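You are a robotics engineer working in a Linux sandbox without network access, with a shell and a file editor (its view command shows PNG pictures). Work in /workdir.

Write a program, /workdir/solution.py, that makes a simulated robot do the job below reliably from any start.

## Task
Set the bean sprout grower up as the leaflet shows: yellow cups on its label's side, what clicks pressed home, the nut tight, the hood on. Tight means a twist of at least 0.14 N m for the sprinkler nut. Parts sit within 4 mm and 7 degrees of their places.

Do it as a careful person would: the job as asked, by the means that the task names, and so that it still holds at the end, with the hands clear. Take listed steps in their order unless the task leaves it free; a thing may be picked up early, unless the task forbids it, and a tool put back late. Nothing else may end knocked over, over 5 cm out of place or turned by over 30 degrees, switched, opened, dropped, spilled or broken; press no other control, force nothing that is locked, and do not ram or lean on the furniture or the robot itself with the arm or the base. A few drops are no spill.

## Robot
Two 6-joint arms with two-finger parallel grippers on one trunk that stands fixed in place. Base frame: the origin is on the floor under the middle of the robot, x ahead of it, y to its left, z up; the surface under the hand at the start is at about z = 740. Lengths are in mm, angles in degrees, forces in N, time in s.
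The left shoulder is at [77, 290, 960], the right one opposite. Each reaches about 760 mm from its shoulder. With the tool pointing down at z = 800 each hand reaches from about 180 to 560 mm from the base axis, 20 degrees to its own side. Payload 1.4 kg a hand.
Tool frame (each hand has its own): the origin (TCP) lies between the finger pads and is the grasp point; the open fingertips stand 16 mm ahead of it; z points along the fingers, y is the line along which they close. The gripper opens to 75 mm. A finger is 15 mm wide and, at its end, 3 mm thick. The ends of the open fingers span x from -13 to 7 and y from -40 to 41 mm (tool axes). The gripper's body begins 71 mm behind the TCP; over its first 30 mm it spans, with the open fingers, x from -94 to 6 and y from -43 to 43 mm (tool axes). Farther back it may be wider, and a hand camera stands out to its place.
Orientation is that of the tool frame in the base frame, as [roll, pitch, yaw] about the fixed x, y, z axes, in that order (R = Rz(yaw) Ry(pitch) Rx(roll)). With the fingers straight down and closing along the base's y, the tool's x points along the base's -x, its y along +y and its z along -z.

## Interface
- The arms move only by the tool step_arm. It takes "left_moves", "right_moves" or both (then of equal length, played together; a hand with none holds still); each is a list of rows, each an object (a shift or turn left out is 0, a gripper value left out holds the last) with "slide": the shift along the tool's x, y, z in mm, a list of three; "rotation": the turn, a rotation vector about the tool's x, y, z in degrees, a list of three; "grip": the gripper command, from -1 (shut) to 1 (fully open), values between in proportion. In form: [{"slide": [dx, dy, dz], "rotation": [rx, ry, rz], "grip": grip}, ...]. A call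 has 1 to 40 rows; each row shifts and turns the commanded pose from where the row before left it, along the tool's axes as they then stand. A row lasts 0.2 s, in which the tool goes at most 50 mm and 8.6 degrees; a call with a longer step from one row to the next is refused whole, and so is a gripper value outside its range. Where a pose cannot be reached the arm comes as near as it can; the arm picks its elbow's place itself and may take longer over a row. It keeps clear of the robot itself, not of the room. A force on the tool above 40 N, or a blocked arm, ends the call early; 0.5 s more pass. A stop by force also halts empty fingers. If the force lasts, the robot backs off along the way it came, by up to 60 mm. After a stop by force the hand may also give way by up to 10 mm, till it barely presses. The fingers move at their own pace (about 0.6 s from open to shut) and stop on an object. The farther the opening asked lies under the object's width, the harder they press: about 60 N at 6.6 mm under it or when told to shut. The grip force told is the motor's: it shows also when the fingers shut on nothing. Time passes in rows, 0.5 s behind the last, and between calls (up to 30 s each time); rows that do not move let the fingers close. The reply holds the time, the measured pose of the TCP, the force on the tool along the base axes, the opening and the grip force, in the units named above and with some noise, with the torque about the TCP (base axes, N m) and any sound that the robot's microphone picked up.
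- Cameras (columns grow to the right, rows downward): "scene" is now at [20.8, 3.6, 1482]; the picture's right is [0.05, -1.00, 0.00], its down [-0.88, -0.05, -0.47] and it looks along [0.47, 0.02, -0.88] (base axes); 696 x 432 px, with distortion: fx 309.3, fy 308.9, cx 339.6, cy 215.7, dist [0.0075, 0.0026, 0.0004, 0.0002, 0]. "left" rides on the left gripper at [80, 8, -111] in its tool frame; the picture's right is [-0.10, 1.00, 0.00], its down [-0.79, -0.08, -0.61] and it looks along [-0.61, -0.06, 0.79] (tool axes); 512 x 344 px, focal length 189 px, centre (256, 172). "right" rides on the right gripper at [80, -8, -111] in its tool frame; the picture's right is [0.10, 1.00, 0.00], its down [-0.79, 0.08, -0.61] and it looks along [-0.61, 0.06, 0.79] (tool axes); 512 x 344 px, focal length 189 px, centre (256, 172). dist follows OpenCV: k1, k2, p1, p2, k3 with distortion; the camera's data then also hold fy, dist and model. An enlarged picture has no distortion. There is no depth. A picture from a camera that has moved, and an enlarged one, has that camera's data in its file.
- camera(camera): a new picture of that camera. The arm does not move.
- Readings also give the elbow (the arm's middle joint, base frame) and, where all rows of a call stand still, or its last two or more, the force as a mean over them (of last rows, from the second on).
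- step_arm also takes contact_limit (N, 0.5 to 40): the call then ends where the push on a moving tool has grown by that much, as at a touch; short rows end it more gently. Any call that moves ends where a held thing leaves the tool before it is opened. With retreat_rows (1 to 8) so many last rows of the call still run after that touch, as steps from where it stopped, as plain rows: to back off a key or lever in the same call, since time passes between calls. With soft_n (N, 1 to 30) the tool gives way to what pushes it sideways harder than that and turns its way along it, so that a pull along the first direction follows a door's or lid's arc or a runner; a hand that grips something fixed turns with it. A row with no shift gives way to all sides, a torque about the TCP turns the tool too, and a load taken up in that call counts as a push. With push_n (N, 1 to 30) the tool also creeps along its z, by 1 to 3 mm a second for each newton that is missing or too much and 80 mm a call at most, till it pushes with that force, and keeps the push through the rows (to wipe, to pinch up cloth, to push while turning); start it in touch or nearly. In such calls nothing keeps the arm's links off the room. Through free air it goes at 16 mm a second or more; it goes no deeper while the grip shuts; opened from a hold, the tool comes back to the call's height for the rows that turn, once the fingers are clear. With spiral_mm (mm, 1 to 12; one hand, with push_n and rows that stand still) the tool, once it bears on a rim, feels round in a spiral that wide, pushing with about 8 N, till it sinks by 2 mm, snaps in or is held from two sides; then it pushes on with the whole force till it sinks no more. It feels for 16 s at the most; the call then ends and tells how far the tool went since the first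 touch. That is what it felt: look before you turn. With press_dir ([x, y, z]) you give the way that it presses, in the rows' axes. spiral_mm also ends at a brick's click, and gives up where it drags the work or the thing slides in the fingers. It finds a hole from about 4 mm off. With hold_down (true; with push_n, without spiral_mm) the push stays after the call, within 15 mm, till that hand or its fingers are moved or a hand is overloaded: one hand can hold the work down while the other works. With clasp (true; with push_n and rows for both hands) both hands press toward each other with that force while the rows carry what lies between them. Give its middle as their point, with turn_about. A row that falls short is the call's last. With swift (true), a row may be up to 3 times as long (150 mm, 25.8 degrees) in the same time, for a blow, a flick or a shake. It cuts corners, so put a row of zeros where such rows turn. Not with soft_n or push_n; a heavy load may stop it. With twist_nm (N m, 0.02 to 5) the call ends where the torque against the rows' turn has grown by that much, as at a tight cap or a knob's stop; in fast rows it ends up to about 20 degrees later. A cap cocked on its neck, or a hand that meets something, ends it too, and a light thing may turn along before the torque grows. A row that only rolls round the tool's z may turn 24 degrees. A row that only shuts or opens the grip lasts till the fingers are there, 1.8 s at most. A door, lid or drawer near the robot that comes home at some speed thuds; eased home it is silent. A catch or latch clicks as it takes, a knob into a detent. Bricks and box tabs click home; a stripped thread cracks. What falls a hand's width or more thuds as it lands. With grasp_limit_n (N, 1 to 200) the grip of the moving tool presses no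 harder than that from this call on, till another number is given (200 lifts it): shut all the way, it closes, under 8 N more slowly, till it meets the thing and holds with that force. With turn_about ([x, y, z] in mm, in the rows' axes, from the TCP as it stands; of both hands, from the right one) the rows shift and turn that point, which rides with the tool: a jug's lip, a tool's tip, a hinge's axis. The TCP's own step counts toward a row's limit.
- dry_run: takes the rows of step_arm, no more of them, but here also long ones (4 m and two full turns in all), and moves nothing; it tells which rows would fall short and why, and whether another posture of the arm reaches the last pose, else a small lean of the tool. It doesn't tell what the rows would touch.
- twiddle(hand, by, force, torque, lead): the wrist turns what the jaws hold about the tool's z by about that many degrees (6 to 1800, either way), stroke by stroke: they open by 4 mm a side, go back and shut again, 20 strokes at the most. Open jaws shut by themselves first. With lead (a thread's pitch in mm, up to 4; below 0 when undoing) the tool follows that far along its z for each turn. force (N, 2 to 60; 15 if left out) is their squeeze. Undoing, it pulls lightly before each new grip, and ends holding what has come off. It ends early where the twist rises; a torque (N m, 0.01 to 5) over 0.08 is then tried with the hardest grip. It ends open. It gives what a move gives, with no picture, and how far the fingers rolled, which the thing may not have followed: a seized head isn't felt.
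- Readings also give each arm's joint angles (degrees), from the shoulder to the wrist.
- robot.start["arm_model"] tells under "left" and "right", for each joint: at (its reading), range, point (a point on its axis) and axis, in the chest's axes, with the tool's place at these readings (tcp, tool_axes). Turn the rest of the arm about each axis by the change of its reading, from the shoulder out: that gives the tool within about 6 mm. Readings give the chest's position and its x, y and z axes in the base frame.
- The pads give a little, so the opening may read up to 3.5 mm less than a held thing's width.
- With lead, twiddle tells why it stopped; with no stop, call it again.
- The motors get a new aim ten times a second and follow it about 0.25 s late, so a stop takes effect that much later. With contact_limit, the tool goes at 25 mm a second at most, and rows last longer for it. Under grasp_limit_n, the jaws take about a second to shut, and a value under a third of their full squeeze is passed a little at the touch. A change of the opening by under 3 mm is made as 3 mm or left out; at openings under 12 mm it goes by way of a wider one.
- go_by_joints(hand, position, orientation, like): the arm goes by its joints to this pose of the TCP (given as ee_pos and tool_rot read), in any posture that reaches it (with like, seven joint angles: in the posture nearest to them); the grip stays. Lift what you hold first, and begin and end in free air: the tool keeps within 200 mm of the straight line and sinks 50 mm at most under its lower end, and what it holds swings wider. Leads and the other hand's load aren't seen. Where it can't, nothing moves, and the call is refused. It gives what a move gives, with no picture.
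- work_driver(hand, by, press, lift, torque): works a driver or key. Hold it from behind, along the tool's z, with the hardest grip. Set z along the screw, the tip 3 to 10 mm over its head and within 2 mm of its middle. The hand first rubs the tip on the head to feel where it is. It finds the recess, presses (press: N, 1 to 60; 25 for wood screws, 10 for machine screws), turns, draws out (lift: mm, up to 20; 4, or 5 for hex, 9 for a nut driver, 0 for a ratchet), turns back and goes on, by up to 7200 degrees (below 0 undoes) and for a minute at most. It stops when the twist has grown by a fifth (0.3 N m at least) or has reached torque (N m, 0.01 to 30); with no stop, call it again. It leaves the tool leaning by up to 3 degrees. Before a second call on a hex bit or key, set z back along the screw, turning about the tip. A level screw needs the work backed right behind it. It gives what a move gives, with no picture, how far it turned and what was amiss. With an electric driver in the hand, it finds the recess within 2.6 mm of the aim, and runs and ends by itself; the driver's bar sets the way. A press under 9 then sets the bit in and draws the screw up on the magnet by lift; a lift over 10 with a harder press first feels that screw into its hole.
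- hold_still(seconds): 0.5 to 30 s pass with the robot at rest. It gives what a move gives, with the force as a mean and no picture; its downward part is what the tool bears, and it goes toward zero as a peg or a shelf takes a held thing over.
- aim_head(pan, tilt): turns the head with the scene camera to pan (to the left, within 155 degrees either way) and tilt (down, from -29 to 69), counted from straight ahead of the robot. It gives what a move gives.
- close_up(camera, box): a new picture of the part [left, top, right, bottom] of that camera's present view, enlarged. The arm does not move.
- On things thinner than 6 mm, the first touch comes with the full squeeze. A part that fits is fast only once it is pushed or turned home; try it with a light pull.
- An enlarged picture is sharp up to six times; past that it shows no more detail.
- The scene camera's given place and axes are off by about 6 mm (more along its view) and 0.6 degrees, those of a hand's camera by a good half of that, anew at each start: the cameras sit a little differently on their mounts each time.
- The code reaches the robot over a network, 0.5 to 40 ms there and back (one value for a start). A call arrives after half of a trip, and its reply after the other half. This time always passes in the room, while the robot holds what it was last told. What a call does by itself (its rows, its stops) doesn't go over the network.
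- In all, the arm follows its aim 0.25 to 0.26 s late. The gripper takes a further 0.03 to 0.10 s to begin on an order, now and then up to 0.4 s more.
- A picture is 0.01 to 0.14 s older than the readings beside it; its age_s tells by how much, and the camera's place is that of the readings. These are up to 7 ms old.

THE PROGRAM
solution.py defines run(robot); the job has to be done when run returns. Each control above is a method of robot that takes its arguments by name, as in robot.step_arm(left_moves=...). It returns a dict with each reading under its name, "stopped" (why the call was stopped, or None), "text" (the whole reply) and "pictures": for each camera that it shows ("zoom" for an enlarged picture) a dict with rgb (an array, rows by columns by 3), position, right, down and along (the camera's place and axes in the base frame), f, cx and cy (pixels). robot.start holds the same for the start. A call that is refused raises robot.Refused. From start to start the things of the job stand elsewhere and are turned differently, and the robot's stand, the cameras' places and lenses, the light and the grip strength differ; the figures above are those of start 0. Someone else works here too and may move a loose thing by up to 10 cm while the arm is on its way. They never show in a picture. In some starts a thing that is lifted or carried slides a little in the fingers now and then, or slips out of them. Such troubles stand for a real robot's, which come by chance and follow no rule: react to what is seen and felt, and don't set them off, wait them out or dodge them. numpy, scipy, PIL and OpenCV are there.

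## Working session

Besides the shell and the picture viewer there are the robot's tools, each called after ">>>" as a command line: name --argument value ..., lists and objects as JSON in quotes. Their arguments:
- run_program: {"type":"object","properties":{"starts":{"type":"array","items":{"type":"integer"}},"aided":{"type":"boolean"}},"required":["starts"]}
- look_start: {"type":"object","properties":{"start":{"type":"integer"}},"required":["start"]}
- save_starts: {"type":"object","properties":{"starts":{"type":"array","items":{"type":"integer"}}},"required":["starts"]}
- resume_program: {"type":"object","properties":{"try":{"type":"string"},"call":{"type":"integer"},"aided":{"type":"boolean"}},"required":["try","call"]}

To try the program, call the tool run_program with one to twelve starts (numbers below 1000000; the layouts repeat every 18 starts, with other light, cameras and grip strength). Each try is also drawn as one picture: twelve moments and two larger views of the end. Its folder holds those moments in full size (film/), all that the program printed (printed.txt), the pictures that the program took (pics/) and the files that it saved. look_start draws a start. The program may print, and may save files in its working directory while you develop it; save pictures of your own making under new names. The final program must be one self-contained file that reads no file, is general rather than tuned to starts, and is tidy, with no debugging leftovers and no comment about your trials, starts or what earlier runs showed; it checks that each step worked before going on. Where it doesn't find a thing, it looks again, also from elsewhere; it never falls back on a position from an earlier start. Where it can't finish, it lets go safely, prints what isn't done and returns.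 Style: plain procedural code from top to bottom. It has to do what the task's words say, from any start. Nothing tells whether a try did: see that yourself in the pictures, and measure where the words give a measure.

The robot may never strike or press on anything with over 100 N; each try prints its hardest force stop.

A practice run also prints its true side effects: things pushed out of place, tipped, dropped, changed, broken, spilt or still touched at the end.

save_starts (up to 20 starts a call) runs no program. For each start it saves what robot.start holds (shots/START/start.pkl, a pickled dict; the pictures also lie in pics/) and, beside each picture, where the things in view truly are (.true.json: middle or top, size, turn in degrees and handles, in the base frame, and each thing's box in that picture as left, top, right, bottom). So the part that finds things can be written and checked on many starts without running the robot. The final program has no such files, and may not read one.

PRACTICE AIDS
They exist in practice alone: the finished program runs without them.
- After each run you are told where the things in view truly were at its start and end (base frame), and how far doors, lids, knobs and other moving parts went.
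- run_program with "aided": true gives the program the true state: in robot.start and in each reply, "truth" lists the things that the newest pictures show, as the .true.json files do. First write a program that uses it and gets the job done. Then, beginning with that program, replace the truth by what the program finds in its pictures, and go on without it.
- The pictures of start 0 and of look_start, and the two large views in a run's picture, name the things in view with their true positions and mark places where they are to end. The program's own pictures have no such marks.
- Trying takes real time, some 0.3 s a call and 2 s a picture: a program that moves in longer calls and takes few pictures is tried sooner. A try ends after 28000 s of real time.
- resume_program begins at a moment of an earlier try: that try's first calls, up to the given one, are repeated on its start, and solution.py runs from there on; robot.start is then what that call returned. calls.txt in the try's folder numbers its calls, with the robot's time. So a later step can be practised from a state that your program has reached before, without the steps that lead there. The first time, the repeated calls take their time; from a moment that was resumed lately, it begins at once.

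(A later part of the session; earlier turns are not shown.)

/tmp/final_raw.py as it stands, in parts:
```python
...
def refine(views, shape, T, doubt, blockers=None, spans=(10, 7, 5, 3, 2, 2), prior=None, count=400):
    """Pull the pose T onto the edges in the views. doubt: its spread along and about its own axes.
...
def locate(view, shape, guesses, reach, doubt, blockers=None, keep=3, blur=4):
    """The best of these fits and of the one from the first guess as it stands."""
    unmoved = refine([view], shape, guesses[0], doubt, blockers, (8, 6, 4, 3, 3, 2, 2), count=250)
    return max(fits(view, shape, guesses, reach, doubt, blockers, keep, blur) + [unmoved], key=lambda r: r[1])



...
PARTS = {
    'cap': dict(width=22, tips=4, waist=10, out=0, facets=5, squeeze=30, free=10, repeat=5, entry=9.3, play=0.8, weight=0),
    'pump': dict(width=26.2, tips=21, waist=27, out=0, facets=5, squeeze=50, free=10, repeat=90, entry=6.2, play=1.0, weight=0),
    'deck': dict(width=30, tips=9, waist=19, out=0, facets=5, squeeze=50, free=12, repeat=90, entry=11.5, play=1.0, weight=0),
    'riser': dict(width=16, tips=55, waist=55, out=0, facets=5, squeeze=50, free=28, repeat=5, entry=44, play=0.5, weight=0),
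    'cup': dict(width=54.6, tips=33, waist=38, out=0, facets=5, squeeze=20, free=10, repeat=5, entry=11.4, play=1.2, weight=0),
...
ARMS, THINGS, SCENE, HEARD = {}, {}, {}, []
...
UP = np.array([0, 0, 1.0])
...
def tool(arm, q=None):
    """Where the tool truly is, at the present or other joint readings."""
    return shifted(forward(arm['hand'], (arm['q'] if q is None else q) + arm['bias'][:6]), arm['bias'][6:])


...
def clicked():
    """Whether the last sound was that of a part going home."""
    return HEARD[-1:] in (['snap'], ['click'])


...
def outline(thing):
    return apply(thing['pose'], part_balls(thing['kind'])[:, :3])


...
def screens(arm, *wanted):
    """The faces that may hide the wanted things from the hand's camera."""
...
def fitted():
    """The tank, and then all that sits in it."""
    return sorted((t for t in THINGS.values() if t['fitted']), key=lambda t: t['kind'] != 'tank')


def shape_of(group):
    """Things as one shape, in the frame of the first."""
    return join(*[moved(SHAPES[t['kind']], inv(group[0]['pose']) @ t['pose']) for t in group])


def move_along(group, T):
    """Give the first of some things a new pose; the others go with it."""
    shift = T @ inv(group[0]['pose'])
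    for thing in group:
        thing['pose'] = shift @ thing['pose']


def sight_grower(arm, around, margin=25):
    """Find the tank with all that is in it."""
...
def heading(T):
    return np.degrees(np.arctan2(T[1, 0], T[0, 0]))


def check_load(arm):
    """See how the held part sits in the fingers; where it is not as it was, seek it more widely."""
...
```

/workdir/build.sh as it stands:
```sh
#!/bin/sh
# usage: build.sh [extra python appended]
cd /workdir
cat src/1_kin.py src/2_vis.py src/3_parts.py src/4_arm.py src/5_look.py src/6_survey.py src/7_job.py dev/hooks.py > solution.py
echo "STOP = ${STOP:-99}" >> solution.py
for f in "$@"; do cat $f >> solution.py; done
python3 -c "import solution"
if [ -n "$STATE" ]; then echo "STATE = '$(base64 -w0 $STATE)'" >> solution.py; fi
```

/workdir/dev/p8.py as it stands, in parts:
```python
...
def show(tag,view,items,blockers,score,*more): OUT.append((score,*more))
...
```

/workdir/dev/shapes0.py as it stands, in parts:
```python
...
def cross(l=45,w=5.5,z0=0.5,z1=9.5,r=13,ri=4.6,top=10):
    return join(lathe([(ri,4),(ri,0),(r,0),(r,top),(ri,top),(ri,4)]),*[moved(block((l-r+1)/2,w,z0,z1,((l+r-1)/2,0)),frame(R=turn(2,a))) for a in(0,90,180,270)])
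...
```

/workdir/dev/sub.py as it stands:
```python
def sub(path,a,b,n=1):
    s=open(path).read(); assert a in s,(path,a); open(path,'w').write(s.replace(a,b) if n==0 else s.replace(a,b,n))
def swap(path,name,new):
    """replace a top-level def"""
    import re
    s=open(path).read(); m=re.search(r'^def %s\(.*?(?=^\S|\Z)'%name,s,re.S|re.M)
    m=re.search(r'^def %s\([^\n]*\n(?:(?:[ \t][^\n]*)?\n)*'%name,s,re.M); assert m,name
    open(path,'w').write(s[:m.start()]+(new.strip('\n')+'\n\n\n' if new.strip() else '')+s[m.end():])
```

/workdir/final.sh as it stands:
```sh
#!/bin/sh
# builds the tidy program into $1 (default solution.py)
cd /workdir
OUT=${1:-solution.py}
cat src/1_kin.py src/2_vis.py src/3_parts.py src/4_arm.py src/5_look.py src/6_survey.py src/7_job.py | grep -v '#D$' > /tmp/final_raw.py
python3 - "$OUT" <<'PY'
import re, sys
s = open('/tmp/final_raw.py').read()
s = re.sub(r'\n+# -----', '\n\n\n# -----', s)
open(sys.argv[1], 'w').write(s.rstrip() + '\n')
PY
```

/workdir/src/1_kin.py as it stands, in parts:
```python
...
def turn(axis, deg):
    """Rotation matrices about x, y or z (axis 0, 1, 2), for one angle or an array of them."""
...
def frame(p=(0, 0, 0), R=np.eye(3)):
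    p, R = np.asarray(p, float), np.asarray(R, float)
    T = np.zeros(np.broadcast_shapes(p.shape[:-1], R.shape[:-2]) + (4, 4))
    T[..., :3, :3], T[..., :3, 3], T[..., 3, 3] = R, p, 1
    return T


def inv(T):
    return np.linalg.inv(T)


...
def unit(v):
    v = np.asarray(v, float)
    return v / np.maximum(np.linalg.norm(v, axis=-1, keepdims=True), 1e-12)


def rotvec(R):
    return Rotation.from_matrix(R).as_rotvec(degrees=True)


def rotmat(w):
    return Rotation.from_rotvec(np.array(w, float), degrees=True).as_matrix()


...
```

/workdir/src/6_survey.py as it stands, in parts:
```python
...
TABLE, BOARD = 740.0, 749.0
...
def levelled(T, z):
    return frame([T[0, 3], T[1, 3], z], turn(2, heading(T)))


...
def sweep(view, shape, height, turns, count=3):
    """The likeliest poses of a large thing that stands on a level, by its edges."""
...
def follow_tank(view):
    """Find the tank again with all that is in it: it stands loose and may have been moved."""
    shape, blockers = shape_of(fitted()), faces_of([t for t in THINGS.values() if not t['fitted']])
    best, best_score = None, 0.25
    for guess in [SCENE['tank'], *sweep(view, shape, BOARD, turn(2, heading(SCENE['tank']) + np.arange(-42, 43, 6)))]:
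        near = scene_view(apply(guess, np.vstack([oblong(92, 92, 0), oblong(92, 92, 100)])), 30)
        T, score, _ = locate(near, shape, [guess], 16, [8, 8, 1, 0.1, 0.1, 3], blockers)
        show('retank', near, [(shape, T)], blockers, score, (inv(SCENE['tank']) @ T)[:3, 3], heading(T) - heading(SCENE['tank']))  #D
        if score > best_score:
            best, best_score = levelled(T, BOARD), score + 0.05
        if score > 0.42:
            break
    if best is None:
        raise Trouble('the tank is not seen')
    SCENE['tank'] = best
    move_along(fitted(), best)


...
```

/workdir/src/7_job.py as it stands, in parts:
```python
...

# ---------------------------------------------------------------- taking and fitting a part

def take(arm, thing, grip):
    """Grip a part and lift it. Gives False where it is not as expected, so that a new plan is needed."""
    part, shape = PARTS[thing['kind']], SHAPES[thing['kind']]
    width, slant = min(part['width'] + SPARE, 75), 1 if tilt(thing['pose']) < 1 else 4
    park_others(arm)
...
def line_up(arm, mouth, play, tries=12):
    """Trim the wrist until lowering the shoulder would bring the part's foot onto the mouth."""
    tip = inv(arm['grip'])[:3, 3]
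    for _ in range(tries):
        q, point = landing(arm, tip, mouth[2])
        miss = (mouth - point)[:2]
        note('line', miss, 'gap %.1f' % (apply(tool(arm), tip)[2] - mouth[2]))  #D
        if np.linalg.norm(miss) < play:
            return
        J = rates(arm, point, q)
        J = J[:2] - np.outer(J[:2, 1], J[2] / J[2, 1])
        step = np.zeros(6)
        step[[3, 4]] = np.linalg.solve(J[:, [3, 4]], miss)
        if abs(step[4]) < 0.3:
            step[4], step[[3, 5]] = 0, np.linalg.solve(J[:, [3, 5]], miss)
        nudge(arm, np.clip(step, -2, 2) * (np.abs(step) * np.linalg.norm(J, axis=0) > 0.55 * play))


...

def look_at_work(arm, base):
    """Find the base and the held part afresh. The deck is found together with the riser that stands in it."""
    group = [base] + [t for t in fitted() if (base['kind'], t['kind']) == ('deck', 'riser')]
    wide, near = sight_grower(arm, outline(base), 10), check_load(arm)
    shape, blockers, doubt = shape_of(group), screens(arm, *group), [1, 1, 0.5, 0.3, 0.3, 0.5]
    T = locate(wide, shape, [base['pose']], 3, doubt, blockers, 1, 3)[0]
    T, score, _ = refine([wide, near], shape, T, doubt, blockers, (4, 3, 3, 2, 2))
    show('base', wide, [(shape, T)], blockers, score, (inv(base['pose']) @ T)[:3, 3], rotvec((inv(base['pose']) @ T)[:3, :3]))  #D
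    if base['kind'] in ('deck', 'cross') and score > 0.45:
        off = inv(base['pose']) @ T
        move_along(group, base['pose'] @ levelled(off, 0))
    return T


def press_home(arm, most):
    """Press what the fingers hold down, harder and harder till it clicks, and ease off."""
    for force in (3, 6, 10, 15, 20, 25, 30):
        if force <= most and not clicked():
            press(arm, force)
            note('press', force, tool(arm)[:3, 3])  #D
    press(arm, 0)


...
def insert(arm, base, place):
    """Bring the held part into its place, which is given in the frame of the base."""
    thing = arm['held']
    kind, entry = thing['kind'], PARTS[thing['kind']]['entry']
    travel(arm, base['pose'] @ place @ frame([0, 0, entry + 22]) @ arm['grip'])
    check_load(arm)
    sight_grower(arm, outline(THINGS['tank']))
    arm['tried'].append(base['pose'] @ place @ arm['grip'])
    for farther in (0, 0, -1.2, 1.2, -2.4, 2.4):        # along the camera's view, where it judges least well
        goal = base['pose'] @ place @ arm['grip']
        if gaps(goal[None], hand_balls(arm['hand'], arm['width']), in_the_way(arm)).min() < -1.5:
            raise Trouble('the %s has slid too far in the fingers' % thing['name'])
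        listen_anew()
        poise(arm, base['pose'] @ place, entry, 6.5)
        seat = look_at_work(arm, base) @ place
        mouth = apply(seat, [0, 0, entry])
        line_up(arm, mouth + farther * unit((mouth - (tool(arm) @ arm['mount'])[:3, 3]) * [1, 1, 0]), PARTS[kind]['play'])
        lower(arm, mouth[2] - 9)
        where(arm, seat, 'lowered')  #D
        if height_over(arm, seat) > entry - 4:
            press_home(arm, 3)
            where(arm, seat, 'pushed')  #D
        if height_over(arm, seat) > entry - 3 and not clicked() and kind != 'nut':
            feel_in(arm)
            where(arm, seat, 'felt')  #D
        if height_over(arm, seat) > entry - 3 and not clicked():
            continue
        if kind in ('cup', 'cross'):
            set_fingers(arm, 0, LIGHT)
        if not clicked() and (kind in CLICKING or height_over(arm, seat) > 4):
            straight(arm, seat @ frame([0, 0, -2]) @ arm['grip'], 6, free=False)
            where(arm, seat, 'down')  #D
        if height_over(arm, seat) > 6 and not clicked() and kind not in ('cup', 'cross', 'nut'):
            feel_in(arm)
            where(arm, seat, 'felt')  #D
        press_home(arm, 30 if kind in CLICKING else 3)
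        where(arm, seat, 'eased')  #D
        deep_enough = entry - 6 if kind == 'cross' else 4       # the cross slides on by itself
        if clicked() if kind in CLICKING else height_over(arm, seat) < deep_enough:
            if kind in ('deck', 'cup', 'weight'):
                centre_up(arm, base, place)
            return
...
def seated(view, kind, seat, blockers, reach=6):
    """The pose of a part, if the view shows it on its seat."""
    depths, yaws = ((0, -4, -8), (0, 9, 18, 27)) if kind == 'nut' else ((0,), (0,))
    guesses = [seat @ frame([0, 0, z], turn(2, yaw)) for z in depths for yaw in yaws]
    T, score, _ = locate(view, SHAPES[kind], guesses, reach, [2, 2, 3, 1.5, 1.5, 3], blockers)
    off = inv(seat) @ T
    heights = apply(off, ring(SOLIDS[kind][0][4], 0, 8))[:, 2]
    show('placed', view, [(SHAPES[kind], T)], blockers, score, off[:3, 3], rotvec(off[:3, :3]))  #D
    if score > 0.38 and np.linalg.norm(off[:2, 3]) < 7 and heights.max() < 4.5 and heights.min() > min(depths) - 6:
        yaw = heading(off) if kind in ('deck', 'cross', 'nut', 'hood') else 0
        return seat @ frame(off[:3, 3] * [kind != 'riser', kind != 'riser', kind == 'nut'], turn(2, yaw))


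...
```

```bash
cd /workdir && cat > /tmp/e1.py <<'E'
exec(open('/workdir/dev/sub.py').read())
J='src/7_job.py'
swap(J,'look_at_work','''def look_at_work(arm, base):
    """Find the base and the held part afresh; where the base fits ill, seek it more widely.

    The deck is found together with the riser that stands in it."""
    group = [base] + [t for t in fitted() if (base['kind'], t['kind']) == ('deck', 'riser')]
    wide, near = sight_grower(arm, outline(base), 10), check_load(arm)
    shape, blockers, best, best_score = shape_of(group), screens(arm, *group), base['pose'], -1
    for reach, spin, count in ((3, 0.5, 0), (7.5, 10 if base['kind'] == 'cross' else 1.2, 24)):
        doubt = np.r_[np.array([1, 1, 0.5, 0.3, 0.3]) * reach / 3, spin]
        draws = np.random.default_rng(0).normal(size=(count, 6)) * doubt
        guesses = [base['pose']] + [base['pose'] @ frame(d[:3], rotmat(d[3:])) for d in draws]
        T = locate(wide, shape, guesses, reach, doubt, blockers, 1 + count // 4, 3)[0]
        T, score, _ = refine([wide, near], shape, T, doubt, blockers, (4, 3, 3, 2, 2))
        show('base', wide, [(shape, T)], blockers, score, (inv(base['pose']) @ T)[:3, 3], rotvec((inv(base['pose']) @ T)[:3, :3]))  #D
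        if score > best_score + 0.15:
            best, best_score = T, score
        if score > 0.6:
            break
    if base['kind'] in ('deck', 'cross') and best_score > 0.45:
        move_along(group, base['pose'] @ levelled(inv(base['pose']) @ best, 0))
    return best
''')
sub(J,'''    for farther in (0, 0, -1.2, 1.2, -2.4, 2.4):        # along the camera's view, where it judges least well
''','''    for offset in RETRIES:
''')
sub(J,'''        line_up(arm, mouth + farther * unit((mouth - (tool(arm) @ arm['mount'])[:3, 3]) * [1, 1, 0]), PARTS[kind]['play'])
''','''        away = unit((mouth - (tool(arm) @ arm['mount'])[:3, 3]) * [1, 1, 0])
        line_up(arm, mouth + offset[0] * away + offset[1] * np.cross(UP, away), PARTS[kind]['play'])
''')
sub(J,"not clicked() and kind != 'nut':\n            feel_in","not clicked() and kind in ('riser', 'cross'):\n            feel_in")
sub(J,"not clicked() and kind not in ('cup', 'cross', 'nut'):\n            feel_in","not clicked() and kind == 'riser':\n            feel_in")
sub(J,'''# ---------------------------------------------------------------- taking and fitting a part
''','''# ---------------------------------------------------------------- taking and fitting a part

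# Where to aim a part that does not go in: along the camera's view, where it judges least well, and across it
RETRIES = [(0, 0), (0, 0), (-1.2, 0), (1.2, 0), (0, 1.2), (0, -1.2), (-2.4, 0), (2.4, 0)]

''')
sub(J,'''        if abs(step[4]) < 0.3:
            step[4], step[[3, 5]] = 0, np.linalg.solve(J[:, [3, 5]], miss)
''','''        rolled = np.linalg.solve(J[:, [3, 5]], miss)
        if abs(step[4]) < 0.3 and np.abs(rolled - [step[3], 0]).max() < 2.5:
            step[4], step[[3, 5]] = 0, rolled
''')
sub(J,"if score > 0.38 and np.linalg.norm(off[:2, 3]) < 7 and heights","least, aside = (0.56, 4) if kind == 'hood' else (0.48, 7)\n    if score > least and np.linalg.norm(off[:2, 3]) < aside and heights")
S='src/6_survey.py'
sub(S,'''    for guess in [SCENE['tank'], *sweep(view, shape, BOARD, turn(2, heading(SCENE['tank']) + np.arange(-42, 43, 6)))]:
''','''    likely = sweep(view, shape, BOARD, turn(2, heading(SCENE['tank']) + np.arange(-42, 43, 6)), 12)
    for guess in [SCENE['tank']] + [T for T in likely if np.linalg.norm((T - SCENE['tank'])[:3, 3]) < 150][:3]:
''')
sub(S,'''locate(near, shape, [guess], 16, [8, 8, 1, 0.1, 0.1, 3], blockers)''','''locate(near, shape, guess @ frame(R=turn(2, [0, -3, 3])), 16, [8, 8, 1, 0.1, 0.1, 3], blockers)''')
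E
python3 /tmp/e1.py; grep -h " line " runs/05[02]_start*/trace.txt | wc -l; grep -n "def frame" -A8 src/1_kin.py; grep -n "def turn" -A6 src/1_kin.py; K="hood" python3 dev/p8.py 0 1 | cut -c1-150
```

```text
2218
28:def frame(p=(0, 0, 0), R=np.eye(3)):
29-    p, R = np.asarray(p, float), np.asarray(R, float)
30-    T = np.zeros(np.broadcast_shapes(p.shape[:-1], R.shape[:-2]) + (4, 4))
31-    T[..., :3, :3], T[..., :3, 3], T[..., 3, 3] = R, p, 1
32-    return T
33-
34-
35-def inv(T):
36-    return np.linalg.inv(T)
16:def turn(axis, deg):
17-    """Rotation matrices about x, y or z (axis 0, 1, 2), for one angle or an array of them."""
18-    a = np.radians(np.asarray(deg, float))
19-    R = np.zeros(a.shape + (3, 3))
20-    i, j = (axis + 1) % 3, (axis + 2) % 3
21-    R[..., axis, axis] = 1
22-    R[..., i, i] = R[..., j, j] = np.cos(a)
050_start100 hood old 0.72 [0.0 -0.3 -1.9] new 0.72 [ 0.  -0.3 -1.9] [ 0.2  0.  -0.5] OK
050_start102 hood old 0.80 [0.2 -0.6 0.9] new 0.80 [ 0.2 -0.5  0.9] [ 0.  -0.   0.2] OK
050_start103 hood old 0.73 [0.5 -1.0 -0.9] new 0.73 [ 0.5 -1.  -0.9] [-0.  -1.  -0.1] OK
050_start104 hood old 0.70 [-1.2 0.7 -0.5] new 0.70 [-1.2  0.7 -0.5] [0.  0.1 0.1] OK
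050_start106 hood old 0.78 [0.7 -0.7 -0.3] new 0.78 [ 0.7 -0.7 -0.3] [-0.1 -0.1  0.1] OK
050_start107 hood old 0.70 [0.7 1.7 0.8] new 0.70 [0.7 1.7 0.8] [-0.1  0.3  0.3] OK
050_start108 hood old 0.73 [-0.4 1.0 -0.2] new 0.73 [-0.4  1.  -0.2] [-0.1  0.2  0.1] OK
050_start111 hood old 0.70 [0.0 0.6 0.4] new 0.70 [0.  0.6 0.4] [-0.1 -0.  -0. ] OK
050_start94 hood old 0.76 [0.3 1.2 0.6] new 0.76 [0.3 1.2 0.6] [ 0.2 -0.1  0.1] OK
050_start96 hood old 0.68 [-0.8 -1.4 -1.0] new 0.68 [-0.8 -1.4 -1. ] [-0.4  0.2 -0.1] OK
050_start97 hood old 0.70 [-0.1 0.1 -0.5] new 0.70 [-0.1  0.1 -0.5] [-0.5  0.4 -0.1] OK
050_start98 hood old 0.65 [-0.3 0.3 1.2] new 0.65 [-0.3  0.3  1.2] [-0.4 -0.2  0.5] OK
052_start113 hood old 0.75 [-0.4 -0.4 -0.9] new 0.75 [-0.4 -0.4 -0.9] [-0.2 -0.1  0.2] OK
052_start117 hood old 0.79 [1.0 0.4 -2.4] new 0.79 [ 1.   0.4 -2.4] [-0.5 -0.3  0.2] OK
052_start119 hood old 0.70 [0.3 0.7 -0.7] new 0.70 [ 0.3  0.7 -0.7] [-0.4  0.2  0.8] OK
052_start127 hood old 0.45 [-5.4 0.6 -4.8] new 0.45 [-5.4  0.6 -4.8] [-0.  -0.1 -0.8] REJECT
052_start128 hood old 0.70 [-0.5 -0.2 0.7] new 0.70 [-0.4 -0.2  0.7] [-0.1 -0.3 -0. ] OK
052_start131 hood old 0.73 [-0.6 -0.2 -1.1] new 0.73 [-0.6 -0.2 -1.1] [-0.2  0.1  0. ] OK
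052_start135 hood old 0.71 [0.6 -0.1 -2.9] new 0.71 [ 0.6 -0.1 -2.9] [-0.3 -0.4 -0.2] OK
052_start137 hood old 0.79 [0.9 -0.5 1.1] new 0.79 [ 1.  -0.5  1.1] [-0.1  0.1 -0.5] OK
052_start141 hood old 0.74 [0.0 -0.7 0.7] new 0.74 [-0.  -0.7  0.7] [-0.1  0.1  0.2] OK
052_start145 hood old 0.73 [-0.2 1.7 0.8] new 0.73 [-0.2  1.7  0.8] [0.2 0.1 0.2] OK
```

```bash
cd /workdir && ./final.sh /tmp/f.py && python3 dev/lint.py /tmp/f.py; ./build.sh; python3 -c "import ast;ast.parse(open('solution.py').read())"; wc -l solution.py /tmp/f.py; df -h /workdir | tail -1
```

```text
unused top: []
no docstring: []
  2154 solution.py
  2007 /tmp/f.py
  4161 total
/dev/vda        252G   13G   69G  15% /
```

>>> run_program --starts '[163,164,159,150,160,161,162,148,153,154,156,158]'

```text
start 163: the program ran to its end; ended at 1438 s after 782 calls; force stops 0; side effects: none; picture: runs/053_start163/film.png
truly, at the start (base frame, mm): cup deck middle [430.0, 225.0, 764.0], turned -90.0 degrees; soybean cup middle [322.0, 474.0, 767.0], turned -67.0 degrees; bean weight middle [257.0, 168.0, 764.0], turned -63.0 degrees; soybean cup middle [255.0, -160.0, 776.0], turned -90.0 degrees; bean weight middle [255.0, 78.0, 764.0], turned -90.0 degrees; mung bean cup middle [287.0, -250.0, 776.0], turned -13.0 degrees; bean weight middle [255.0, 1.0, 764.0], turned -90.0 degrees; mung bean cup middle [265.0, 291.0, 776.0], turned -123.0 degrees; bean weight middle [216.0, -71.0, 764.0], turned -149.0 degrees; sprinkler cross middle [255.0, -355.0, 762.0], turned -90.0 degrees; smoked hood middle [430.0, -222.0, 813.0], turned -90.0 degrees; drain cap middle [340.0, -355.0, 759.0], turned -90.0 degrees; water pump middle [588.0, 330.0, 755.0], turned -108.0 degrees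; riser pipe middle [400.0, 362.0, 802.0], turned -90.0 degrees; sprinkler nut middle [470.0, -392.0, 756.0], turned -63.0 degrees; grey sprouter board middle [370.0, 0.0, 754.0], turned -90.0 degrees
truly, at the end (base frame, mm): cup deck middle [429.0, 1.0, 804.0], turned -90.0 degrees; soybean cup middle [388.0, 42.0, 809.0], turned -100.0 degrees; bean weight middle [470.0, 40.0, 837.0], turned -30.0 degrees; soybean cup middle [388.0, -40.0, 809.0], turned -112.0 degrees; bean weight middle [387.0, 43.0, 837.0], turned -63.0 degrees; mung bean cup middle [471.0, -38.0, 809.0], turned 149.0 degrees; bean weight middle [472.0, -39.0, 837.0], turned -47.0 degrees; mung bean cup middle [469.0, 40.0, 809.0], turned -145.0 degrees; bean weight middle [389.0, -40.0, 837.0], turned -147.0 degrees; sprinkler cross middle [432.0, 0.0, 882.0], turned 0.0 degrees; smoked hood middle [430.0, -222.0, 813.0], turned -90.0 degrees; riser pipe middle [430.0, 0.0, 829.0], turned -136.0 degrees; sprinkler nut middle [470.0, -392.0, 756.0], turned -63.0 degrees; blue shorts middle [570.0, 541.0, 777.0], its own corners (two of the hem, then the upper outer ends) [[559.0, 496.0, 745.0], [689.0, 505.0, 745.0], [688.0, 609.0, 750.0], [540.0, 635.0, 746.0]], the middle of its top edge [645.0, 562.0, 745.0], 18% lying open
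cross: the cross does not sit right
cross: no cross is found
cross: no hand can take the cross
cross: no hand can take the cross
cross: no cross is found
cross: no hand can take the cross
cross: no hand can take the cross
cross: no hand can take the cross
Not done: cross, nut, hood

start 164: the program ran to its end; ended at 1292 s after 765 calls; force stops 0; side effects: none; picture: runs/053_start164/film.png
truly, at the start (base frame, mm): cup deck middle [430.0, 275.0, 764.0], turned -90.0 degrees; soybean cup middle [248.0, 512.0, 767.0], turned 109.0 degrees; bean weight middle [190.0, 109.0, 762.0], turned -10.0 degrees; soybean cup middle [290.0, -107.0, 776.0], turned -90.0 degrees; bean weight middle [207.0, -115.0, 764.0], turned 30.0 degrees; mung bean cup middle [255.0, -200.0, 776.0], turned -90.0 degrees; bean weight middle [206.0, 38.0, 764.0], turned -160.0 degrees; mung bean cup middle [255.0, 238.0, 776.0], turned 104.0 degrees; bean weight middle [255.0, -26.0, 764.0], turned -90.0 degrees; sprinkler cross middle [255.0, -305.0, 762.0], turned -90.0 degrees; smoked hood middle [430.0, -172.0, 813.0], turned -90.0 degrees; drain cap middle [378.0, -436.0, 751.0], turned 41.0 degrees; water pump middle [276.0, 320.0, 764.0], turned -8.0 degrees; riser pipe middle [400.0, 412.0, 802.0], turned -90.0 degrees; sprinkler nut middle [447.0, -303.0, 756.0], turned 75.0 degrees; grey sprouter board middle [370.0, 50.0, 754.0], turned -90.0 degrees
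truly, at the end (base frame, mm): cup deck middle [430.0, 50.0, 804.0], turned -91.0 degrees; soybean cup middle [389.0, 92.0, 809.0], turned 4.0 degrees; bean weight middle [390.0, 11.0, 837.0], turned -4.0 degrees; soybean cup middle [389.0, 12.0, 809.0], turned 177.0 degrees; bean weight middle [390.0, 91.0, 837.0], turned 10.0 degrees; mung bean cup middle [471.0, 88.0, 809.0], turned -114.0 degrees; bean weight middle [471.0, 87.0, 837.0], turned -135.0 degrees; mung bean cup middle [470.0, 11.0, 809.0], turned 128.0 degrees; bean weight middle [471.0, 11.0, 837.0], turned -121.0 degrees; sprinkler cross middle [430.0, 50.0, 862.0], turned -176.0 degrees; smoked hood middle [432.0, 52.0, 849.0], turned -90.0 degrees; water pump middle [430.0, 50.0, 770.0], turned -90.0 degrees; riser pipe middle [430.0, 50.0, 829.0], turned 48.0 degrees; sprinkler nut middle [430.0, 50.0, 875.0], turned 125.0 degrees; blue shorts middle [570.0, 591.0, 777.0], its own corners (two of the hem, then the upper outer ends) [[559.0, 546.0, 745.0], [689.0, 555.0, 745.0], [688.0, 659.0, 750.0], [540.0, 685.0, 746.0]], the middle of its top edge [645.0, 612.0, 745.0], 18% lying open

start 159: the program ran to its end; ended at 1679 s after 931 calls; force stops 0; side effects: none; picture: runs/053_start159/film.png
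truly, at the start (base frame, mm): cup deck middle [530.0, 175.0, 764.0], turned -90.0 degrees; soybean cup middle [348.0, 258.0, 776.0], turned 114.0 degrees; bean weight middle [328.0, 137.0, 764.0], turned 99.0 degrees; soybean cup middle [366.0, -183.0, 776.0], turned -93.0 degrees; bean weight middle [355.0, 28.0, 764.0], turned -90.0 degrees; mung bean cup middle [355.0, -300.0, 776.0], turned -90.0 degrees; bean weight middle [291.0, -51.0, 762.0], turned 157.0 degrees; mung bean cup middle [439.0, 318.0, 776.0], turned -3.0 degrees; bean weight middle [386.0, -51.0, 764.0], turned -45.0 degrees; sprinkler cross middle [355.0, -405.0, 762.0], turned -90.0 degrees; smoked hood middle [530.0, -272.0, 813.0], turned -90.0 degrees; drain cap middle [502.0, -504.0, 750.0], turned 37.0 degrees; water pump middle [420.0, 411.0, 755.0], turned -95.0 degrees; riser pipe middle [500.0, 312.0, 802.0], turned -90.0 degrees; sprinkler nut middle [550.0, -470.0, 751.0], turned 61.0 degrees; grey sprouter board middle [470.0, -50.0, 754.0], turned -90.0 degrees
truly, at the end (base frame, mm): cup deck middle [530.0, -49.0, 804.0], turned -90.0 degrees; soybean cup middle [489.0, -7.0, 809.0], turned 82.0 degrees; bean weight middle [572.0, -9.0, 837.0], turned 109.0 degrees; soybean cup middle [491.0, -89.0, 809.0], turned -82.0 degrees; bean weight middle [570.0, -89.0, 837.0], turned -118.0 degrees; mung bean cup middle [569.0, -90.0, 809.0], turned -114.0 degrees; bean weight middle [490.0, -7.0, 837.0], turned -73.0 degrees; mung bean cup middle [570.0, -9.0, 809.0], turned -87.0 degrees; bean weight middle [491.0, -89.0, 837.0], turned -53.0 degrees; sprinkler cross middle [531.0, -48.0, 862.0], turned -179.0 degrees; smoked hood middle [530.0, -48.0, 849.0], turned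 -90.0 degrees; drain cap middle [531.0, -97.0, 765.0], turned 49.0 degrees; water pump middle [531.0, -49.0, 770.0], turned -90.0 degrees; riser pipe middle [531.0, -49.0, 829.0], turned 55.0 degrees; sprinkler nut middle [531.0, -49.0, 875.0], turned -127.0 degrees

start 150: the program ran to its end; ended at 1425 s after 863 calls; force stops 0; side effects: none; picture: runs/053_start150/film.png
truly, at the start (base frame, mm): cup deck middle [552.0, 195.0, 764.0], turned -95.0 degrees; soybean cup middle [432.0, 363.0, 776.0], turned 116.0 degrees; bean weight middle [375.0, 152.0, 764.0], turned 31.0 degrees; soybean cup middle [405.0, -160.0, 776.0], turned -90.0 degrees; bean weight middle [379.0, 74.0, 764.0], turned -141.0 degrees; mung bean cup middle [405.0, -250.0, 776.0], turned -90.0 degrees; bean weight middle [405.0, 1.0, 764.0], turned -90.0 degrees; mung bean cup middle [405.0, 240.0, 776.0], turned -90.0 degrees; bean weight middle [404.0, -90.0, 764.0], turned -168.0 degrees; sprinkler cross middle [405.0, -355.0, 762.0], turned -90.0 degrees; smoked hood middle [580.0, -222.0, 813.0], turned -90.0 degrees; water pump middle [661.0, 387.0, 764.0], turned -128.0 degrees; riser pipe middle [550.0, 362.0, 802.0], turned -90.0 degrees; sprinkler nut middle [561.0, -405.0, 756.0], turned -29.0 degrees; grey sprouter board middle [520.0, 0.0, 754.0], turned -90.0 degrees; sprouter tank middle [580.0, 0.0, 774.0], turned -90.0 degrees
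truly, at the end (base frame, mm): cup deck middle [580.0, 1.0, 804.0], turned 180.0 degrees; soybean cup middle [541.0, 43.0, 809.0], turned 79.0 degrees; bean weight middle [619.0, 42.0, 837.0], turned 29.0 degrees; soybean cup middle [538.0, -40.0, 809.0], turned -84.0 degrees; bean weight middle [542.0, 42.0, 837.0], turned -133.0 degrees; mung bean cup middle [618.0, -38.0, 809.0], turned -86.0 degrees; bean weight middle [617.0, -38.0, 837.0], turned -105.0 degrees; mung bean cup middle [620.0, 42.0, 809.0], turned -136.0 degrees; bean weight middle [538.0, -41.0, 837.0], turned -175.0 degrees; sprinkler cross middle [580.0, 1.0, 862.0], turned -177.0 degrees; smoked hood middle [581.0, 1.0, 849.0], turned -89.0 degrees; water pump middle [581.0, 0.0, 770.0], turned -180.0 degrees; riser pipe middle [581.0, 0.0, 829.0], turned 47.0 degrees; sprinkler nut middle [581.0, 0.0, 875.0], turned 68.0 degrees
deck: the left arm was stopped: stopped in row 6 (left hand): the held thing left the tool; the commanded pose is now the measured one

start 160: the program ran to its end; ended at 306 s after 195 calls; force stops 0; side effects: none; picture: runs/053_start160/film.png
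truly, at the start (base frame, mm): cup deck middle [530.0, 275.0, 764.0], turned -90.0 degrees; soybean cup middle [428.0, 451.0, 776.0], turned 107.0 degrees; bean weight middle [292.0, 229.0, 762.0], turned 5.0 degrees; soybean cup middle [375.0, -108.0, 776.0], turned -118.0 degrees; bean weight middle [329.0, 147.0, 764.0], turned 135.0 degrees; mung bean cup middle [355.0, -200.0, 776.0], turned -90.0 degrees; bean weight middle [395.0, 60.0, 764.0], turned 100.0 degrees; mung bean cup middle [396.0, 346.0, 776.0], turned -118.0 degrees; bean weight middle [355.0, -26.0, 764.0], turned -90.0 degrees; sprinkler cross middle [355.0, -305.0, 762.0], turned -90.0 degrees; smoked hood middle [530.0, -172.0, 813.0], turned -90.0 degrees; drain cap middle [571.0, -322.0, 759.0], turned -36.0 degrees; riser pipe middle [500.0, 412.0, 802.0], turned -90.0 degrees; sprinkler nut middle [524.0, -345.0, 756.0], turned -99.0 degrees; grey sprouter board middle [470.0, 50.0, 754.0], turned -90.0 degrees; sprouter tank middle [530.0, 50.0, 774.0], turned -90.0 degrees
truly, at the end (base frame, mm): cup deck middle [530.0, 275.0, 764.0], turned -90.0 degrees; soybean cup middle [428.0, 451.0, 776.0], turned 107.0 degrees; bean weight middle [292.0, 229.0, 762.0], turned 5.0 degrees; soybean cup middle [375.0, -108.0, 776.0], turned -118.0 degrees; bean weight middle [329.0, 147.0, 764.0], turned 135.0 degrees; mung bean cup middle [355.0, -200.0, 776.0], turned -90.0 degrees; bean weight middle [395.0, 60.0, 764.0], turned 100.0 degrees; mung bean cup middle [396.0, 346.0, 776.0], turned -118.0 degrees; bean weight middle [355.0, -26.0, 764.0], turned -90.0 degrees; sprinkler cross middle [355.0, -305.0, 762.0], turned -90.0 degrees; smoked hood middle [530.0, -172.0, 813.0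], turned -90.0 degrees; drain cap middle [530.0, 2.0, 765.0], turned -49.0 degrees; water pump middle [784.0, 285.0, 755.0], turned -154.0 degrees; riser pipe middle [500.0, 412.0, 802.0], turned -90.0 degrees; sprinkler nut middle [524.0, -345.0, 756.0], turned -99.0 degrees
pump: the fingers did not close on the pump
pump: no hand can take the pump
pump: no hand can take the pump
pump: no hand can take the pump
pump: no hand can take the pump
pump: no hand can take the pump
pump: no hand can take the pump
pump: no hand can take the pump
pump: no hand can take the pump
pump: no hand can take the pump
pump: no hand can take the pump
pump: no hand can take the pump
Not done: pump, deck, riser, far left cup, far right cup, near left cup, near right cup, far left weight, far right weight, near left weight, near right weight, cross, nut, hood

start 161: the program ran to its end; ended at 1599 s after 957 calls; force stops 0; side effects: none; picture: runs/053_start161/film.png
truly, at the start (base frame, mm): cup deck middle [530.0, 275.0, 764.0], turned -90.0 degrees; soybean cup middle [338.0, 365.0, 776.0], turned -67.0 degrees; bean weight middle [313.0, 271.0, 764.0], turned -62.0 degrees; soybean cup middle [355.0, -110.0, 776.0], turned -90.0 degrees; bean weight middle [355.0, 128.0, 764.0], turned -90.0 degrees; mung bean cup middle [355.0, -200.0, 776.0], turned -90.0 degrees; bean weight middle [304.0, 2.0, 764.0], turned 14.0 degrees; mung bean cup middle [443.0, 481.0, 772.0], turned 21.0 degrees; bean weight middle [371.0, -34.0, 764.0], turned -87.0 degrees; sprinkler cross middle [355.0, -305.0, 762.0], turned -90.0 degrees; smoked hood middle [530.0, -172.0, 813.0], turned -90.0 degrees; drain cap middle [583.0, -313.0, 759.0], turned -94.0 degrees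; water pump middle [737.0, 425.0, 755.0], turned -20.0 degrees; riser pipe middle [500.0, 412.0, 802.0], turned -90.0 degrees; sprinkler nut middle [590.0, -371.0, 751.0], turned -152.0 degrees; grey sprouter board middle [470.0, 50.0, 754.0], turned -90.0 degrees
truly, at the end (base frame, mm): cup deck middle [529.0, 50.0, 804.0], turned -90.0 degrees; soybean cup middle [491.0, 90.0, 809.0], turned -102.0 degrees; bean weight middle [490.0, 91.0, 837.0], turned -62.0 degrees; soybean cup middle [488.0, 11.0, 809.0], turned -85.0 degrees; bean weight middle [489.0, 10.0, 837.0], turned -84.0 degrees; mung bean cup middle [568.0, 90.0, 809.0], turned -102.0 degrees; bean weight middle [569.0, 89.0, 837.0], turned 54.0 degrees; mung bean cup middle [568.0, 11.0, 809.0], turned -97.0 degrees; bean weight middle [567.0, 11.0, 837.0], turned -98.0 degrees; sprinkler cross middle [530.0, 51.0, 862.0], turned -179.0 degrees; smoked hood middle [531.0, 50.0, 849.0], turned -90.0 degrees; drain cap middle [530.0, 2.0, 765.0], turned -91.0 degrees; riser pipe middle [530.0, 50.0, 829.0], turned 108.0 degrees; sprinkler nut middle [530.0, 50.0, 875.0], turned 61.0 degrees
drain cap: the cap is not seen in the fingers
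nut: the nut does not go in

start 162: the program ran to its end; ended at 1337 s after 796 calls; force stops 0; side effects: none; picture: runs/053_start162/film.png
truly, at the start (base frame, mm): cup deck middle [451.0, 197.0, 764.0], turned -90.0 degrees; soybean cup middle [287.0, 322.0, 776.0], turned -100.0 degrees; bean weight middle [305.0, 155.0, 764.0], turned -90.0 degrees; soybean cup middle [329.0, -155.0, 776.0], turned 39.0 degrees; bean weight middle [243.0, 77.0, 763.0], turned -180.0 degrees; mung bean cup middle [306.0, -241.0, 776.0], turned -90.0 degrees; bean weight middle [255.0, 2.0, 764.0], turned 113.0 degrees; mung bean cup middle [305.0, 240.0, 776.0], turned -90.0 degrees; bean weight middle [305.0, -76.0, 764.0], turned -90.0 degrees; sprinkler cross middle [305.0, -355.0, 762.0], turned -90.0 degrees; smoked hood middle [480.0, -222.0, 813.0], turned -90.0 degrees; drain cap middle [515.0, -393.0, 759.0], turned -2.0 degrees; water pump middle [505.0, 402.0, 764.0], turned 162.0 degrees; riser pipe middle [450.0, 362.0, 802.0], turned -90.0 degrees; sprinkler nut middle [450.0, -389.0, 756.0], turned 2.0 degrees; grey sprouter board middle [420.0, 0.0, 754.0], turned -90.0 degrees
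truly, at the end (base frame, mm): cup deck middle [479.0, 0.0, 804.0], turned -180.0 degrees; soybean cup middle [441.0, 40.0, 809.0], turned -145.0 degrees; bean weight middle [518.0, 40.0, 837.0], turned -84.0 degrees; soybean cup middle [439.0, -41.0, 809.0], turned 59.0 degrees; bean weight middle [441.0, 40.0, 837.0], turned -114.0 degrees; mung bean cup middle [520.0, -39.0, 809.0], turned -138.0 degrees; bean weight middle [521.0, -39.0, 837.0], turned 52.0 degrees; mung bean cup middle [518.0, 40.0, 809.0], turned -33.0 degrees; bean weight middle [440.0, -41.0, 837.0], turned -93.0 degrees; sprinkler cross middle [480.0, 1.0, 862.0], turned 93.0 degrees; smoked hood middle [479.0, 1.0, 849.0], turned -90.0 degrees; drain cap middle [480.0, -48.0, 765.0], turned -13.0 degrees; water pump middle [480.0, 0.0, 770.0], turned 90.0 degrees; riser pipe middle [480.0, 0.0, 829.0], turned 37.0 degrees; sprinkler nut middle [480.0, 0.0, 875.0], turned 90.0 degrees

start 148: the program ran to its end; ended at 1138 s after 693 calls; force stops 0; side effects: none; picture: runs/053_start148/film.png
truly, at the start (base frame, mm): cup deck middle [430.0, 325.0, 764.0], turned -90.0 degrees; soybean cup middle [268.0, 502.0, 776.0], turned -44.0 degrees; bean weight middle [201.0, 245.0, 764.0], turned -75.0 degrees; soybean cup middle [255.0, -60.0, 776.0], turned -90.0 degrees; bean weight middle [227.0, 176.0, 764.0], turned -111.0 degrees; mung bean cup middle [290.0, -145.0, 776.0], turned 174.0 degrees; bean weight middle [255.0, 101.0, 764.0], turned -90.0 degrees; mung bean cup middle [255.0, 340.0, 776.0], turned -90.0 degrees; bean weight middle [288.0, 25.0, 764.0], turned -4.0 degrees; sprinkler cross middle [255.0, -255.0, 762.0], turned -90.0 degrees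; smoked hood middle [430.0, -122.0, 813.0], turned -90.0 degrees; drain cap middle [441.0, -296.0, 759.0], turned 102.0 degrees; water pump middle [575.0, 385.0, 755.0], turned 75.0 degrees; riser pipe middle [400.0, 462.0, 802.0], turned -90.0 degrees; sprinkler nut middle [509.0, -304.0, 756.0], turned 88.0 degrees; grey sprouter board middle [370.0, 100.0, 754.0], turned -90.0 degrees
truly, at the end (base frame, mm): cup deck middle [429.0, 100.0, 804.0], turned -90.0 degrees; soybean cup middle [387.0, 140.0, 809.0], turned -122.0 degrees; bean weight middle [388.0, 139.0, 837.0], turned -80.0 degrees; soybean cup middle [388.0, 59.0, 809.0], turned -101.0 degrees; bean weight middle [469.0, 140.0, 837.0], turned -37.0 degrees; mung bean cup middle [468.0, 141.0, 809.0], turned 22.0 degrees; bean weight middle [471.0, 61.0, 837.0], turned -50.0 degrees; mung bean cup middle [470.0, 61.0, 809.0], turned -105.0 degrees; bean weight middle [390.0, 59.0, 837.0], turned 20.0 degrees; sprinkler cross middle [430.0, 101.0, 862.0], turned 180.0 degrees; smoked hood middle [431.0, 100.0, 849.0], turned -90.0 degrees; drain cap middle [430.0, 52.0, 765.0], turned 81.0 degrees; riser pipe middle [430.0, 100.0, 829.0], turned 31.0 degrees; sprinkler nut middle [430.0, 100.0, 875.0], turned -153.0 degrees

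start 153: the program ran to its end; ended at 1191 s after 704 calls; force stops 0; side effects: none; picture: runs/053_start153/film.png
truly, at the start (base frame, mm): cup deck middle [430.0, 125.0, 764.0], turned -90.0 degrees; soybean cup middle [304.0, 370.0, 767.0], turned -95.0 degrees; bean weight middle [306.0, 67.0, 764.0], turned 12.0 degrees; soybean cup middle [255.0, -260.0, 776.0], turned -90.0 degrees; bean weight middle [288.0, -15.0, 764.0], turned -141.0 degrees; mung bean cup middle [255.0, -350.0, 776.0], turned -90.0 degrees; bean weight middle [255.0, -99.0, 764.0], turned -90.0 degrees; mung bean cup middle [255.0, 140.0, 776.0], turned -90.0 degrees; bean weight middle [255.0, -176.0, 764.0], turned -90.0 degrees; sprinkler cross middle [255.0, -455.0, 762.0], turned -90.0 degrees; smoked hood middle [430.0, -322.0, 813.0], turned -90.0 degrees; drain cap middle [454.0, -535.0, 751.0], turned -13.0 degrees; water pump middle [467.0, 272.0, 764.0], turned 46.0 degrees; riser pipe middle [400.0, 262.0, 802.0], turned -90.0 degrees; sprinkler nut middle [386.0, -521.0, 750.0], turned 130.0 degrees; sprouter tank middle [430.0, -100.0, 774.0], turned -90.0 degrees
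truly, at the end (base frame, mm): cup deck middle [430.0, -100.0, 804.0], turned -91.0 degrees; soybean cup middle [389.0, -58.0, 809.0], turned 179.0 degrees; bean weight middle [390.0, -57.0, 837.0], turned 4.0 degrees; soybean cup middle [390.0, -140.0, 809.0], turned -113.0 degrees; bean weight middle [471.0, -61.0, 837.0], turned -180.0 degrees; mung bean cup middle [468.0, -141.0, 809.0], turned -17.0 degrees; bean weight middle [391.0, -140.0, 837.0], turned -129.0 degrees; mung bean cup middle [471.0, -59.0, 809.0], turned -109.0 degrees; bean weight middle [469.0, -142.0, 837.0], turned -130.0 degrees; sprinkler cross middle [431.0, -100.0, 862.0], turned 180.0 degrees; smoked hood middle [432.0, -100.0, 849.0], turned -90.0 degrees; drain cap middle [430.0, -148.0, 765.0], turned 112.0 degrees; water pump middle [430.0, -100.0, 770.0], turned 0.0 degrees; riser pipe middle [430.0, -100.0, 829.0], turned 47.0 degrees; sprinkler nut middle [430.0, -100.0, 875.0], turned -102.0 degrees; blue shorts middle [570.0, 441.0, 777.0], its own corners (two of the hem, then the upper outer ends) [[559.0, 396.0, 745.0], [689.0, 405.0, 745.0], [688.0, 509.0, 750.0], [539.0, 535.0, 746.0]], the middle of its top edge [645.0, 462.0, 745.0], 18% lying open

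start 154: the program ran to its end; ended at 1244 s after 735 calls; force stops 0; side effects: none; picture: runs/053_start154/film.png
truly, at the start (base frame, mm): cup deck middle [530.0, 225.0, 764.0], turned -90.0 degrees; soybean cup middle [334.0, 343.0, 776.0], turned -81.0 degrees; bean weight middle [289.0, 89.0, 762.0], turned 115.0 degrees; soybean cup middle [355.0, -160.0, 776.0], turned -90.0 degrees; bean weight middle [375.0, 85.0, 764.0], turned -145.0 degrees; mung bean cup middle [355.0, -250.0, 776.0], turned -90.0 degrees; bean weight middle [340.0, -4.0, 764.0], turned -171.0 degrees; mung bean cup middle [360.0, 219.0, 776.0], turned 20.0 degrees; bean weight middle [378.0, -84.0, 764.0], turned -85.0 degrees; sprinkler cross middle [355.0, -355.0, 762.0], turned -90.0 degrees; smoked hood middle [530.0, -222.0, 813.0], turned -90.0 degrees; drain cap middle [440.0, -404.0, 759.0], turned 111.0 degrees; water pump middle [442.0, 433.0, 759.0], turned 70.0 degrees; riser pipe middle [500.0, 362.0, 802.0], turned -90.0 degrees; sprinkler nut middle [606.0, -394.0, 756.0], turned 27.0 degrees; grey sprouter board middle [470.0, 0.0, 754.0], turned -90.0 degrees
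truly, at the end (base frame, mm): cup deck middle [529.0, -1.0, 804.0], turned -90.0 degrees; soybean cup middle [490.0, 41.0, 809.0], turned -117.0 degrees; bean weight middle [570.0, -39.0, 837.0], turned -12.0 degrees; soybean cup middle [491.0, -40.0, 809.0], turned -84.0 degrees; bean weight middle [488.0, 41.0, 837.0], turned -142.0 degrees; mung bean cup middle [569.0, -40.0, 809.0], turned -129.0 degrees; bean weight middle [568.0, 41.0, 837.0], turned -153.0 degrees; mung bean cup middle [568.0, 40.0, 809.0], turned -35.0 degrees; bean weight middle [491.0, -40.0, 837.0], turned -84.0 degrees; sprinkler cross middle [530.0, 1.0, 862.0], turned 92.0 degrees; smoked hood middle [530.0, 1.0, 849.0], turned -90.0 degrees; drain cap middle [530.0, -48.0, 765.0], turned 96.0 degrees; water pump middle [530.0, 0.0, 770.0], turned -1.0 degrees; riser pipe middle [530.0, 0.0, 829.0], turned 50.0 degrees; sprinkler nut middle [530.0, 0.0, 875.0], turned 128.0 degrees

start 156: the program ran to its end; ended at 1276 s after 759 calls; force stops 0; side effects: none; picture: runs/053_start156/film.png
truly, at the start (base frame, mm): cup deck middle [480.0, 175.0, 764.0], turned -90.0 degrees; soybean cup middle [380.0, 320.0, 776.0], turned -64.0 degrees; bean weight middle [344.0, 108.0, 764.0], turned -91.0 degrees; soybean cup middle [305.0, -210.0, 776.0], turned -90.0 degrees; bean weight middle [242.0, 28.0, 762.0], turned 164.0 degrees; mung bean cup middle [305.0, -300.0, 776.0], turned -90.0 degrees; bean weight middle [315.0, -47.0, 764.0], turned 96.0 degrees; mung bean cup middle [294.0, 202.0, 776.0], turned -81.0 degrees; bean weight middle [279.0, -115.0, 764.0], turned -96.0 degrees; sprinkler cross middle [305.0, -405.0, 762.0], turned -90.0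 degrees; smoked hood middle [480.0, -272.0, 813.0], turned -90.0 degrees; drain cap middle [403.0, -426.0, 759.0], turned 158.0 degrees; water pump middle [604.0, 309.0, 760.0], turned 173.0 degrees; riser pipe middle [450.0, 312.0, 802.0], turned -90.0 degrees; sprinkler nut middle [522.0, -423.0, 756.0], turned 162.0 degrees; grey sprouter board middle [420.0, -50.0, 754.0], turned -90.0 degrees
truly, at the end (base frame, mm): cup deck middle [479.0, -50.0, 804.0], turned -90.0 degrees; soybean cup middle [439.0, -11.0, 809.0], turned -110.0 degrees; bean weight middle [519.0, -12.0, 837.0], turned -90.0 degrees; soybean cup middle [439.0, -91.0, 809.0], turned -94.0 degrees; bean weight middle [440.0, -12.0, 837.0], turned 16.0 degrees; mung bean cup middle [518.0, -92.0, 809.0], turned -123.0 degrees; bean weight middle [519.0, -91.0, 837.0], turned 76.0 degrees; mung bean cup middle [520.0, -12.0, 809.0], turned -129.0 degrees; bean weight middle [440.0, -92.0, 837.0], turned -120.0 degrees; sprinkler cross middle [481.0, -50.0, 862.0], turned -180.0 degrees; smoked hood middle [481.0, -50.0, 849.0], turned -90.0 degrees; water pump middle [480.0, -50.0, 770.0], turned -180.0 degrees; riser pipe middle [480.0, -50.0, 829.0], turned 44.0 degrees; sprinkler nut middle [480.0, -50.0, 875.0], turned -96.0 degrees

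start 158: the program ran to its end; ended at 1190 s after 713 calls; force stops 0; side effects: none; picture: runs/053_start158/film.png
truly, at the start (base frame, mm): cup deck middle [480.0, 175.0, 764.0], turned -90.0 degrees; soybean cup middle [373.0, 439.0, 767.0], turned -174.0 degrees; bean weight middle [344.0, 113.0, 764.0], turned -41.0 degrees; soybean cup middle [305.0, -210.0, 776.0], turned -90.0 degrees; bean weight middle [348.0, 37.0, 764.0], turned -11.0 degrees; mung bean cup middle [305.0, -300.0, 776.0], turned -90.0 degrees; bean weight middle [279.0, -37.0, 764.0], turned 128.0 degrees; mung bean cup middle [305.0, 190.0, 776.0], turned -90.0 degrees; bean weight middle [277.0, -126.0, 764.0], turned -27.0 degrees; sprinkler cross middle [305.0, -405.0, 762.0], turned -90.0 degrees; smoked hood middle [480.0, -272.0, 813.0], turned -90.0 degrees; drain cap middle [502.0, -438.0, 759.0], turned 109.0 degrees; water pump middle [603.0, 321.0, 761.0], turned -22.0 degrees; riser pipe middle [450.0, 312.0, 802.0], turned -90.0 degrees; sprinkler nut middle [556.0, -458.0, 756.0], turned 45.0 degrees; grey sprouter board middle [420.0, -50.0, 754.0], turned -90.0 degrees
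truly, at the end (base frame, mm): cup deck middle [479.0, -50.0, 804.0], turned -90.0 degrees; soybean cup middle [440.0, -11.0, 809.0], turned 127.0 degrees; bean weight middle [439.0, -10.0, 837.0], turned -53.0 degrees; soybean cup middle [440.0, -90.0, 809.0], turned -73.0 degrees; bean weight middle [520.0, -90.0, 837.0], turned -38.0 degrees; mung bean cup middle [519.0, -91.0, 809.0], turned -116.0 degrees; bean weight middle [518.0, -12.0, 837.0], turned 105.0 degrees; mung bean cup middle [518.0, -11.0, 809.0], turned -158.0 degrees; bean weight middle [441.0, -89.0, 837.0], turned -45.0 degrees; sprinkler cross middle [479.0, -50.0, 862.0], turned 91.0 degrees; smoked hood middle [480.0, -50.0, 849.0], turned 0.0 degrees; water pump middle [480.0, -50.0, 770.0], turned 1.0 degrees; riser pipe middle [480.0, -50.0, 829.0], turned 47.0 degrees; sprinkler nut middle [480.0, -50.0, 875.0], turned 154.0 degrees
```

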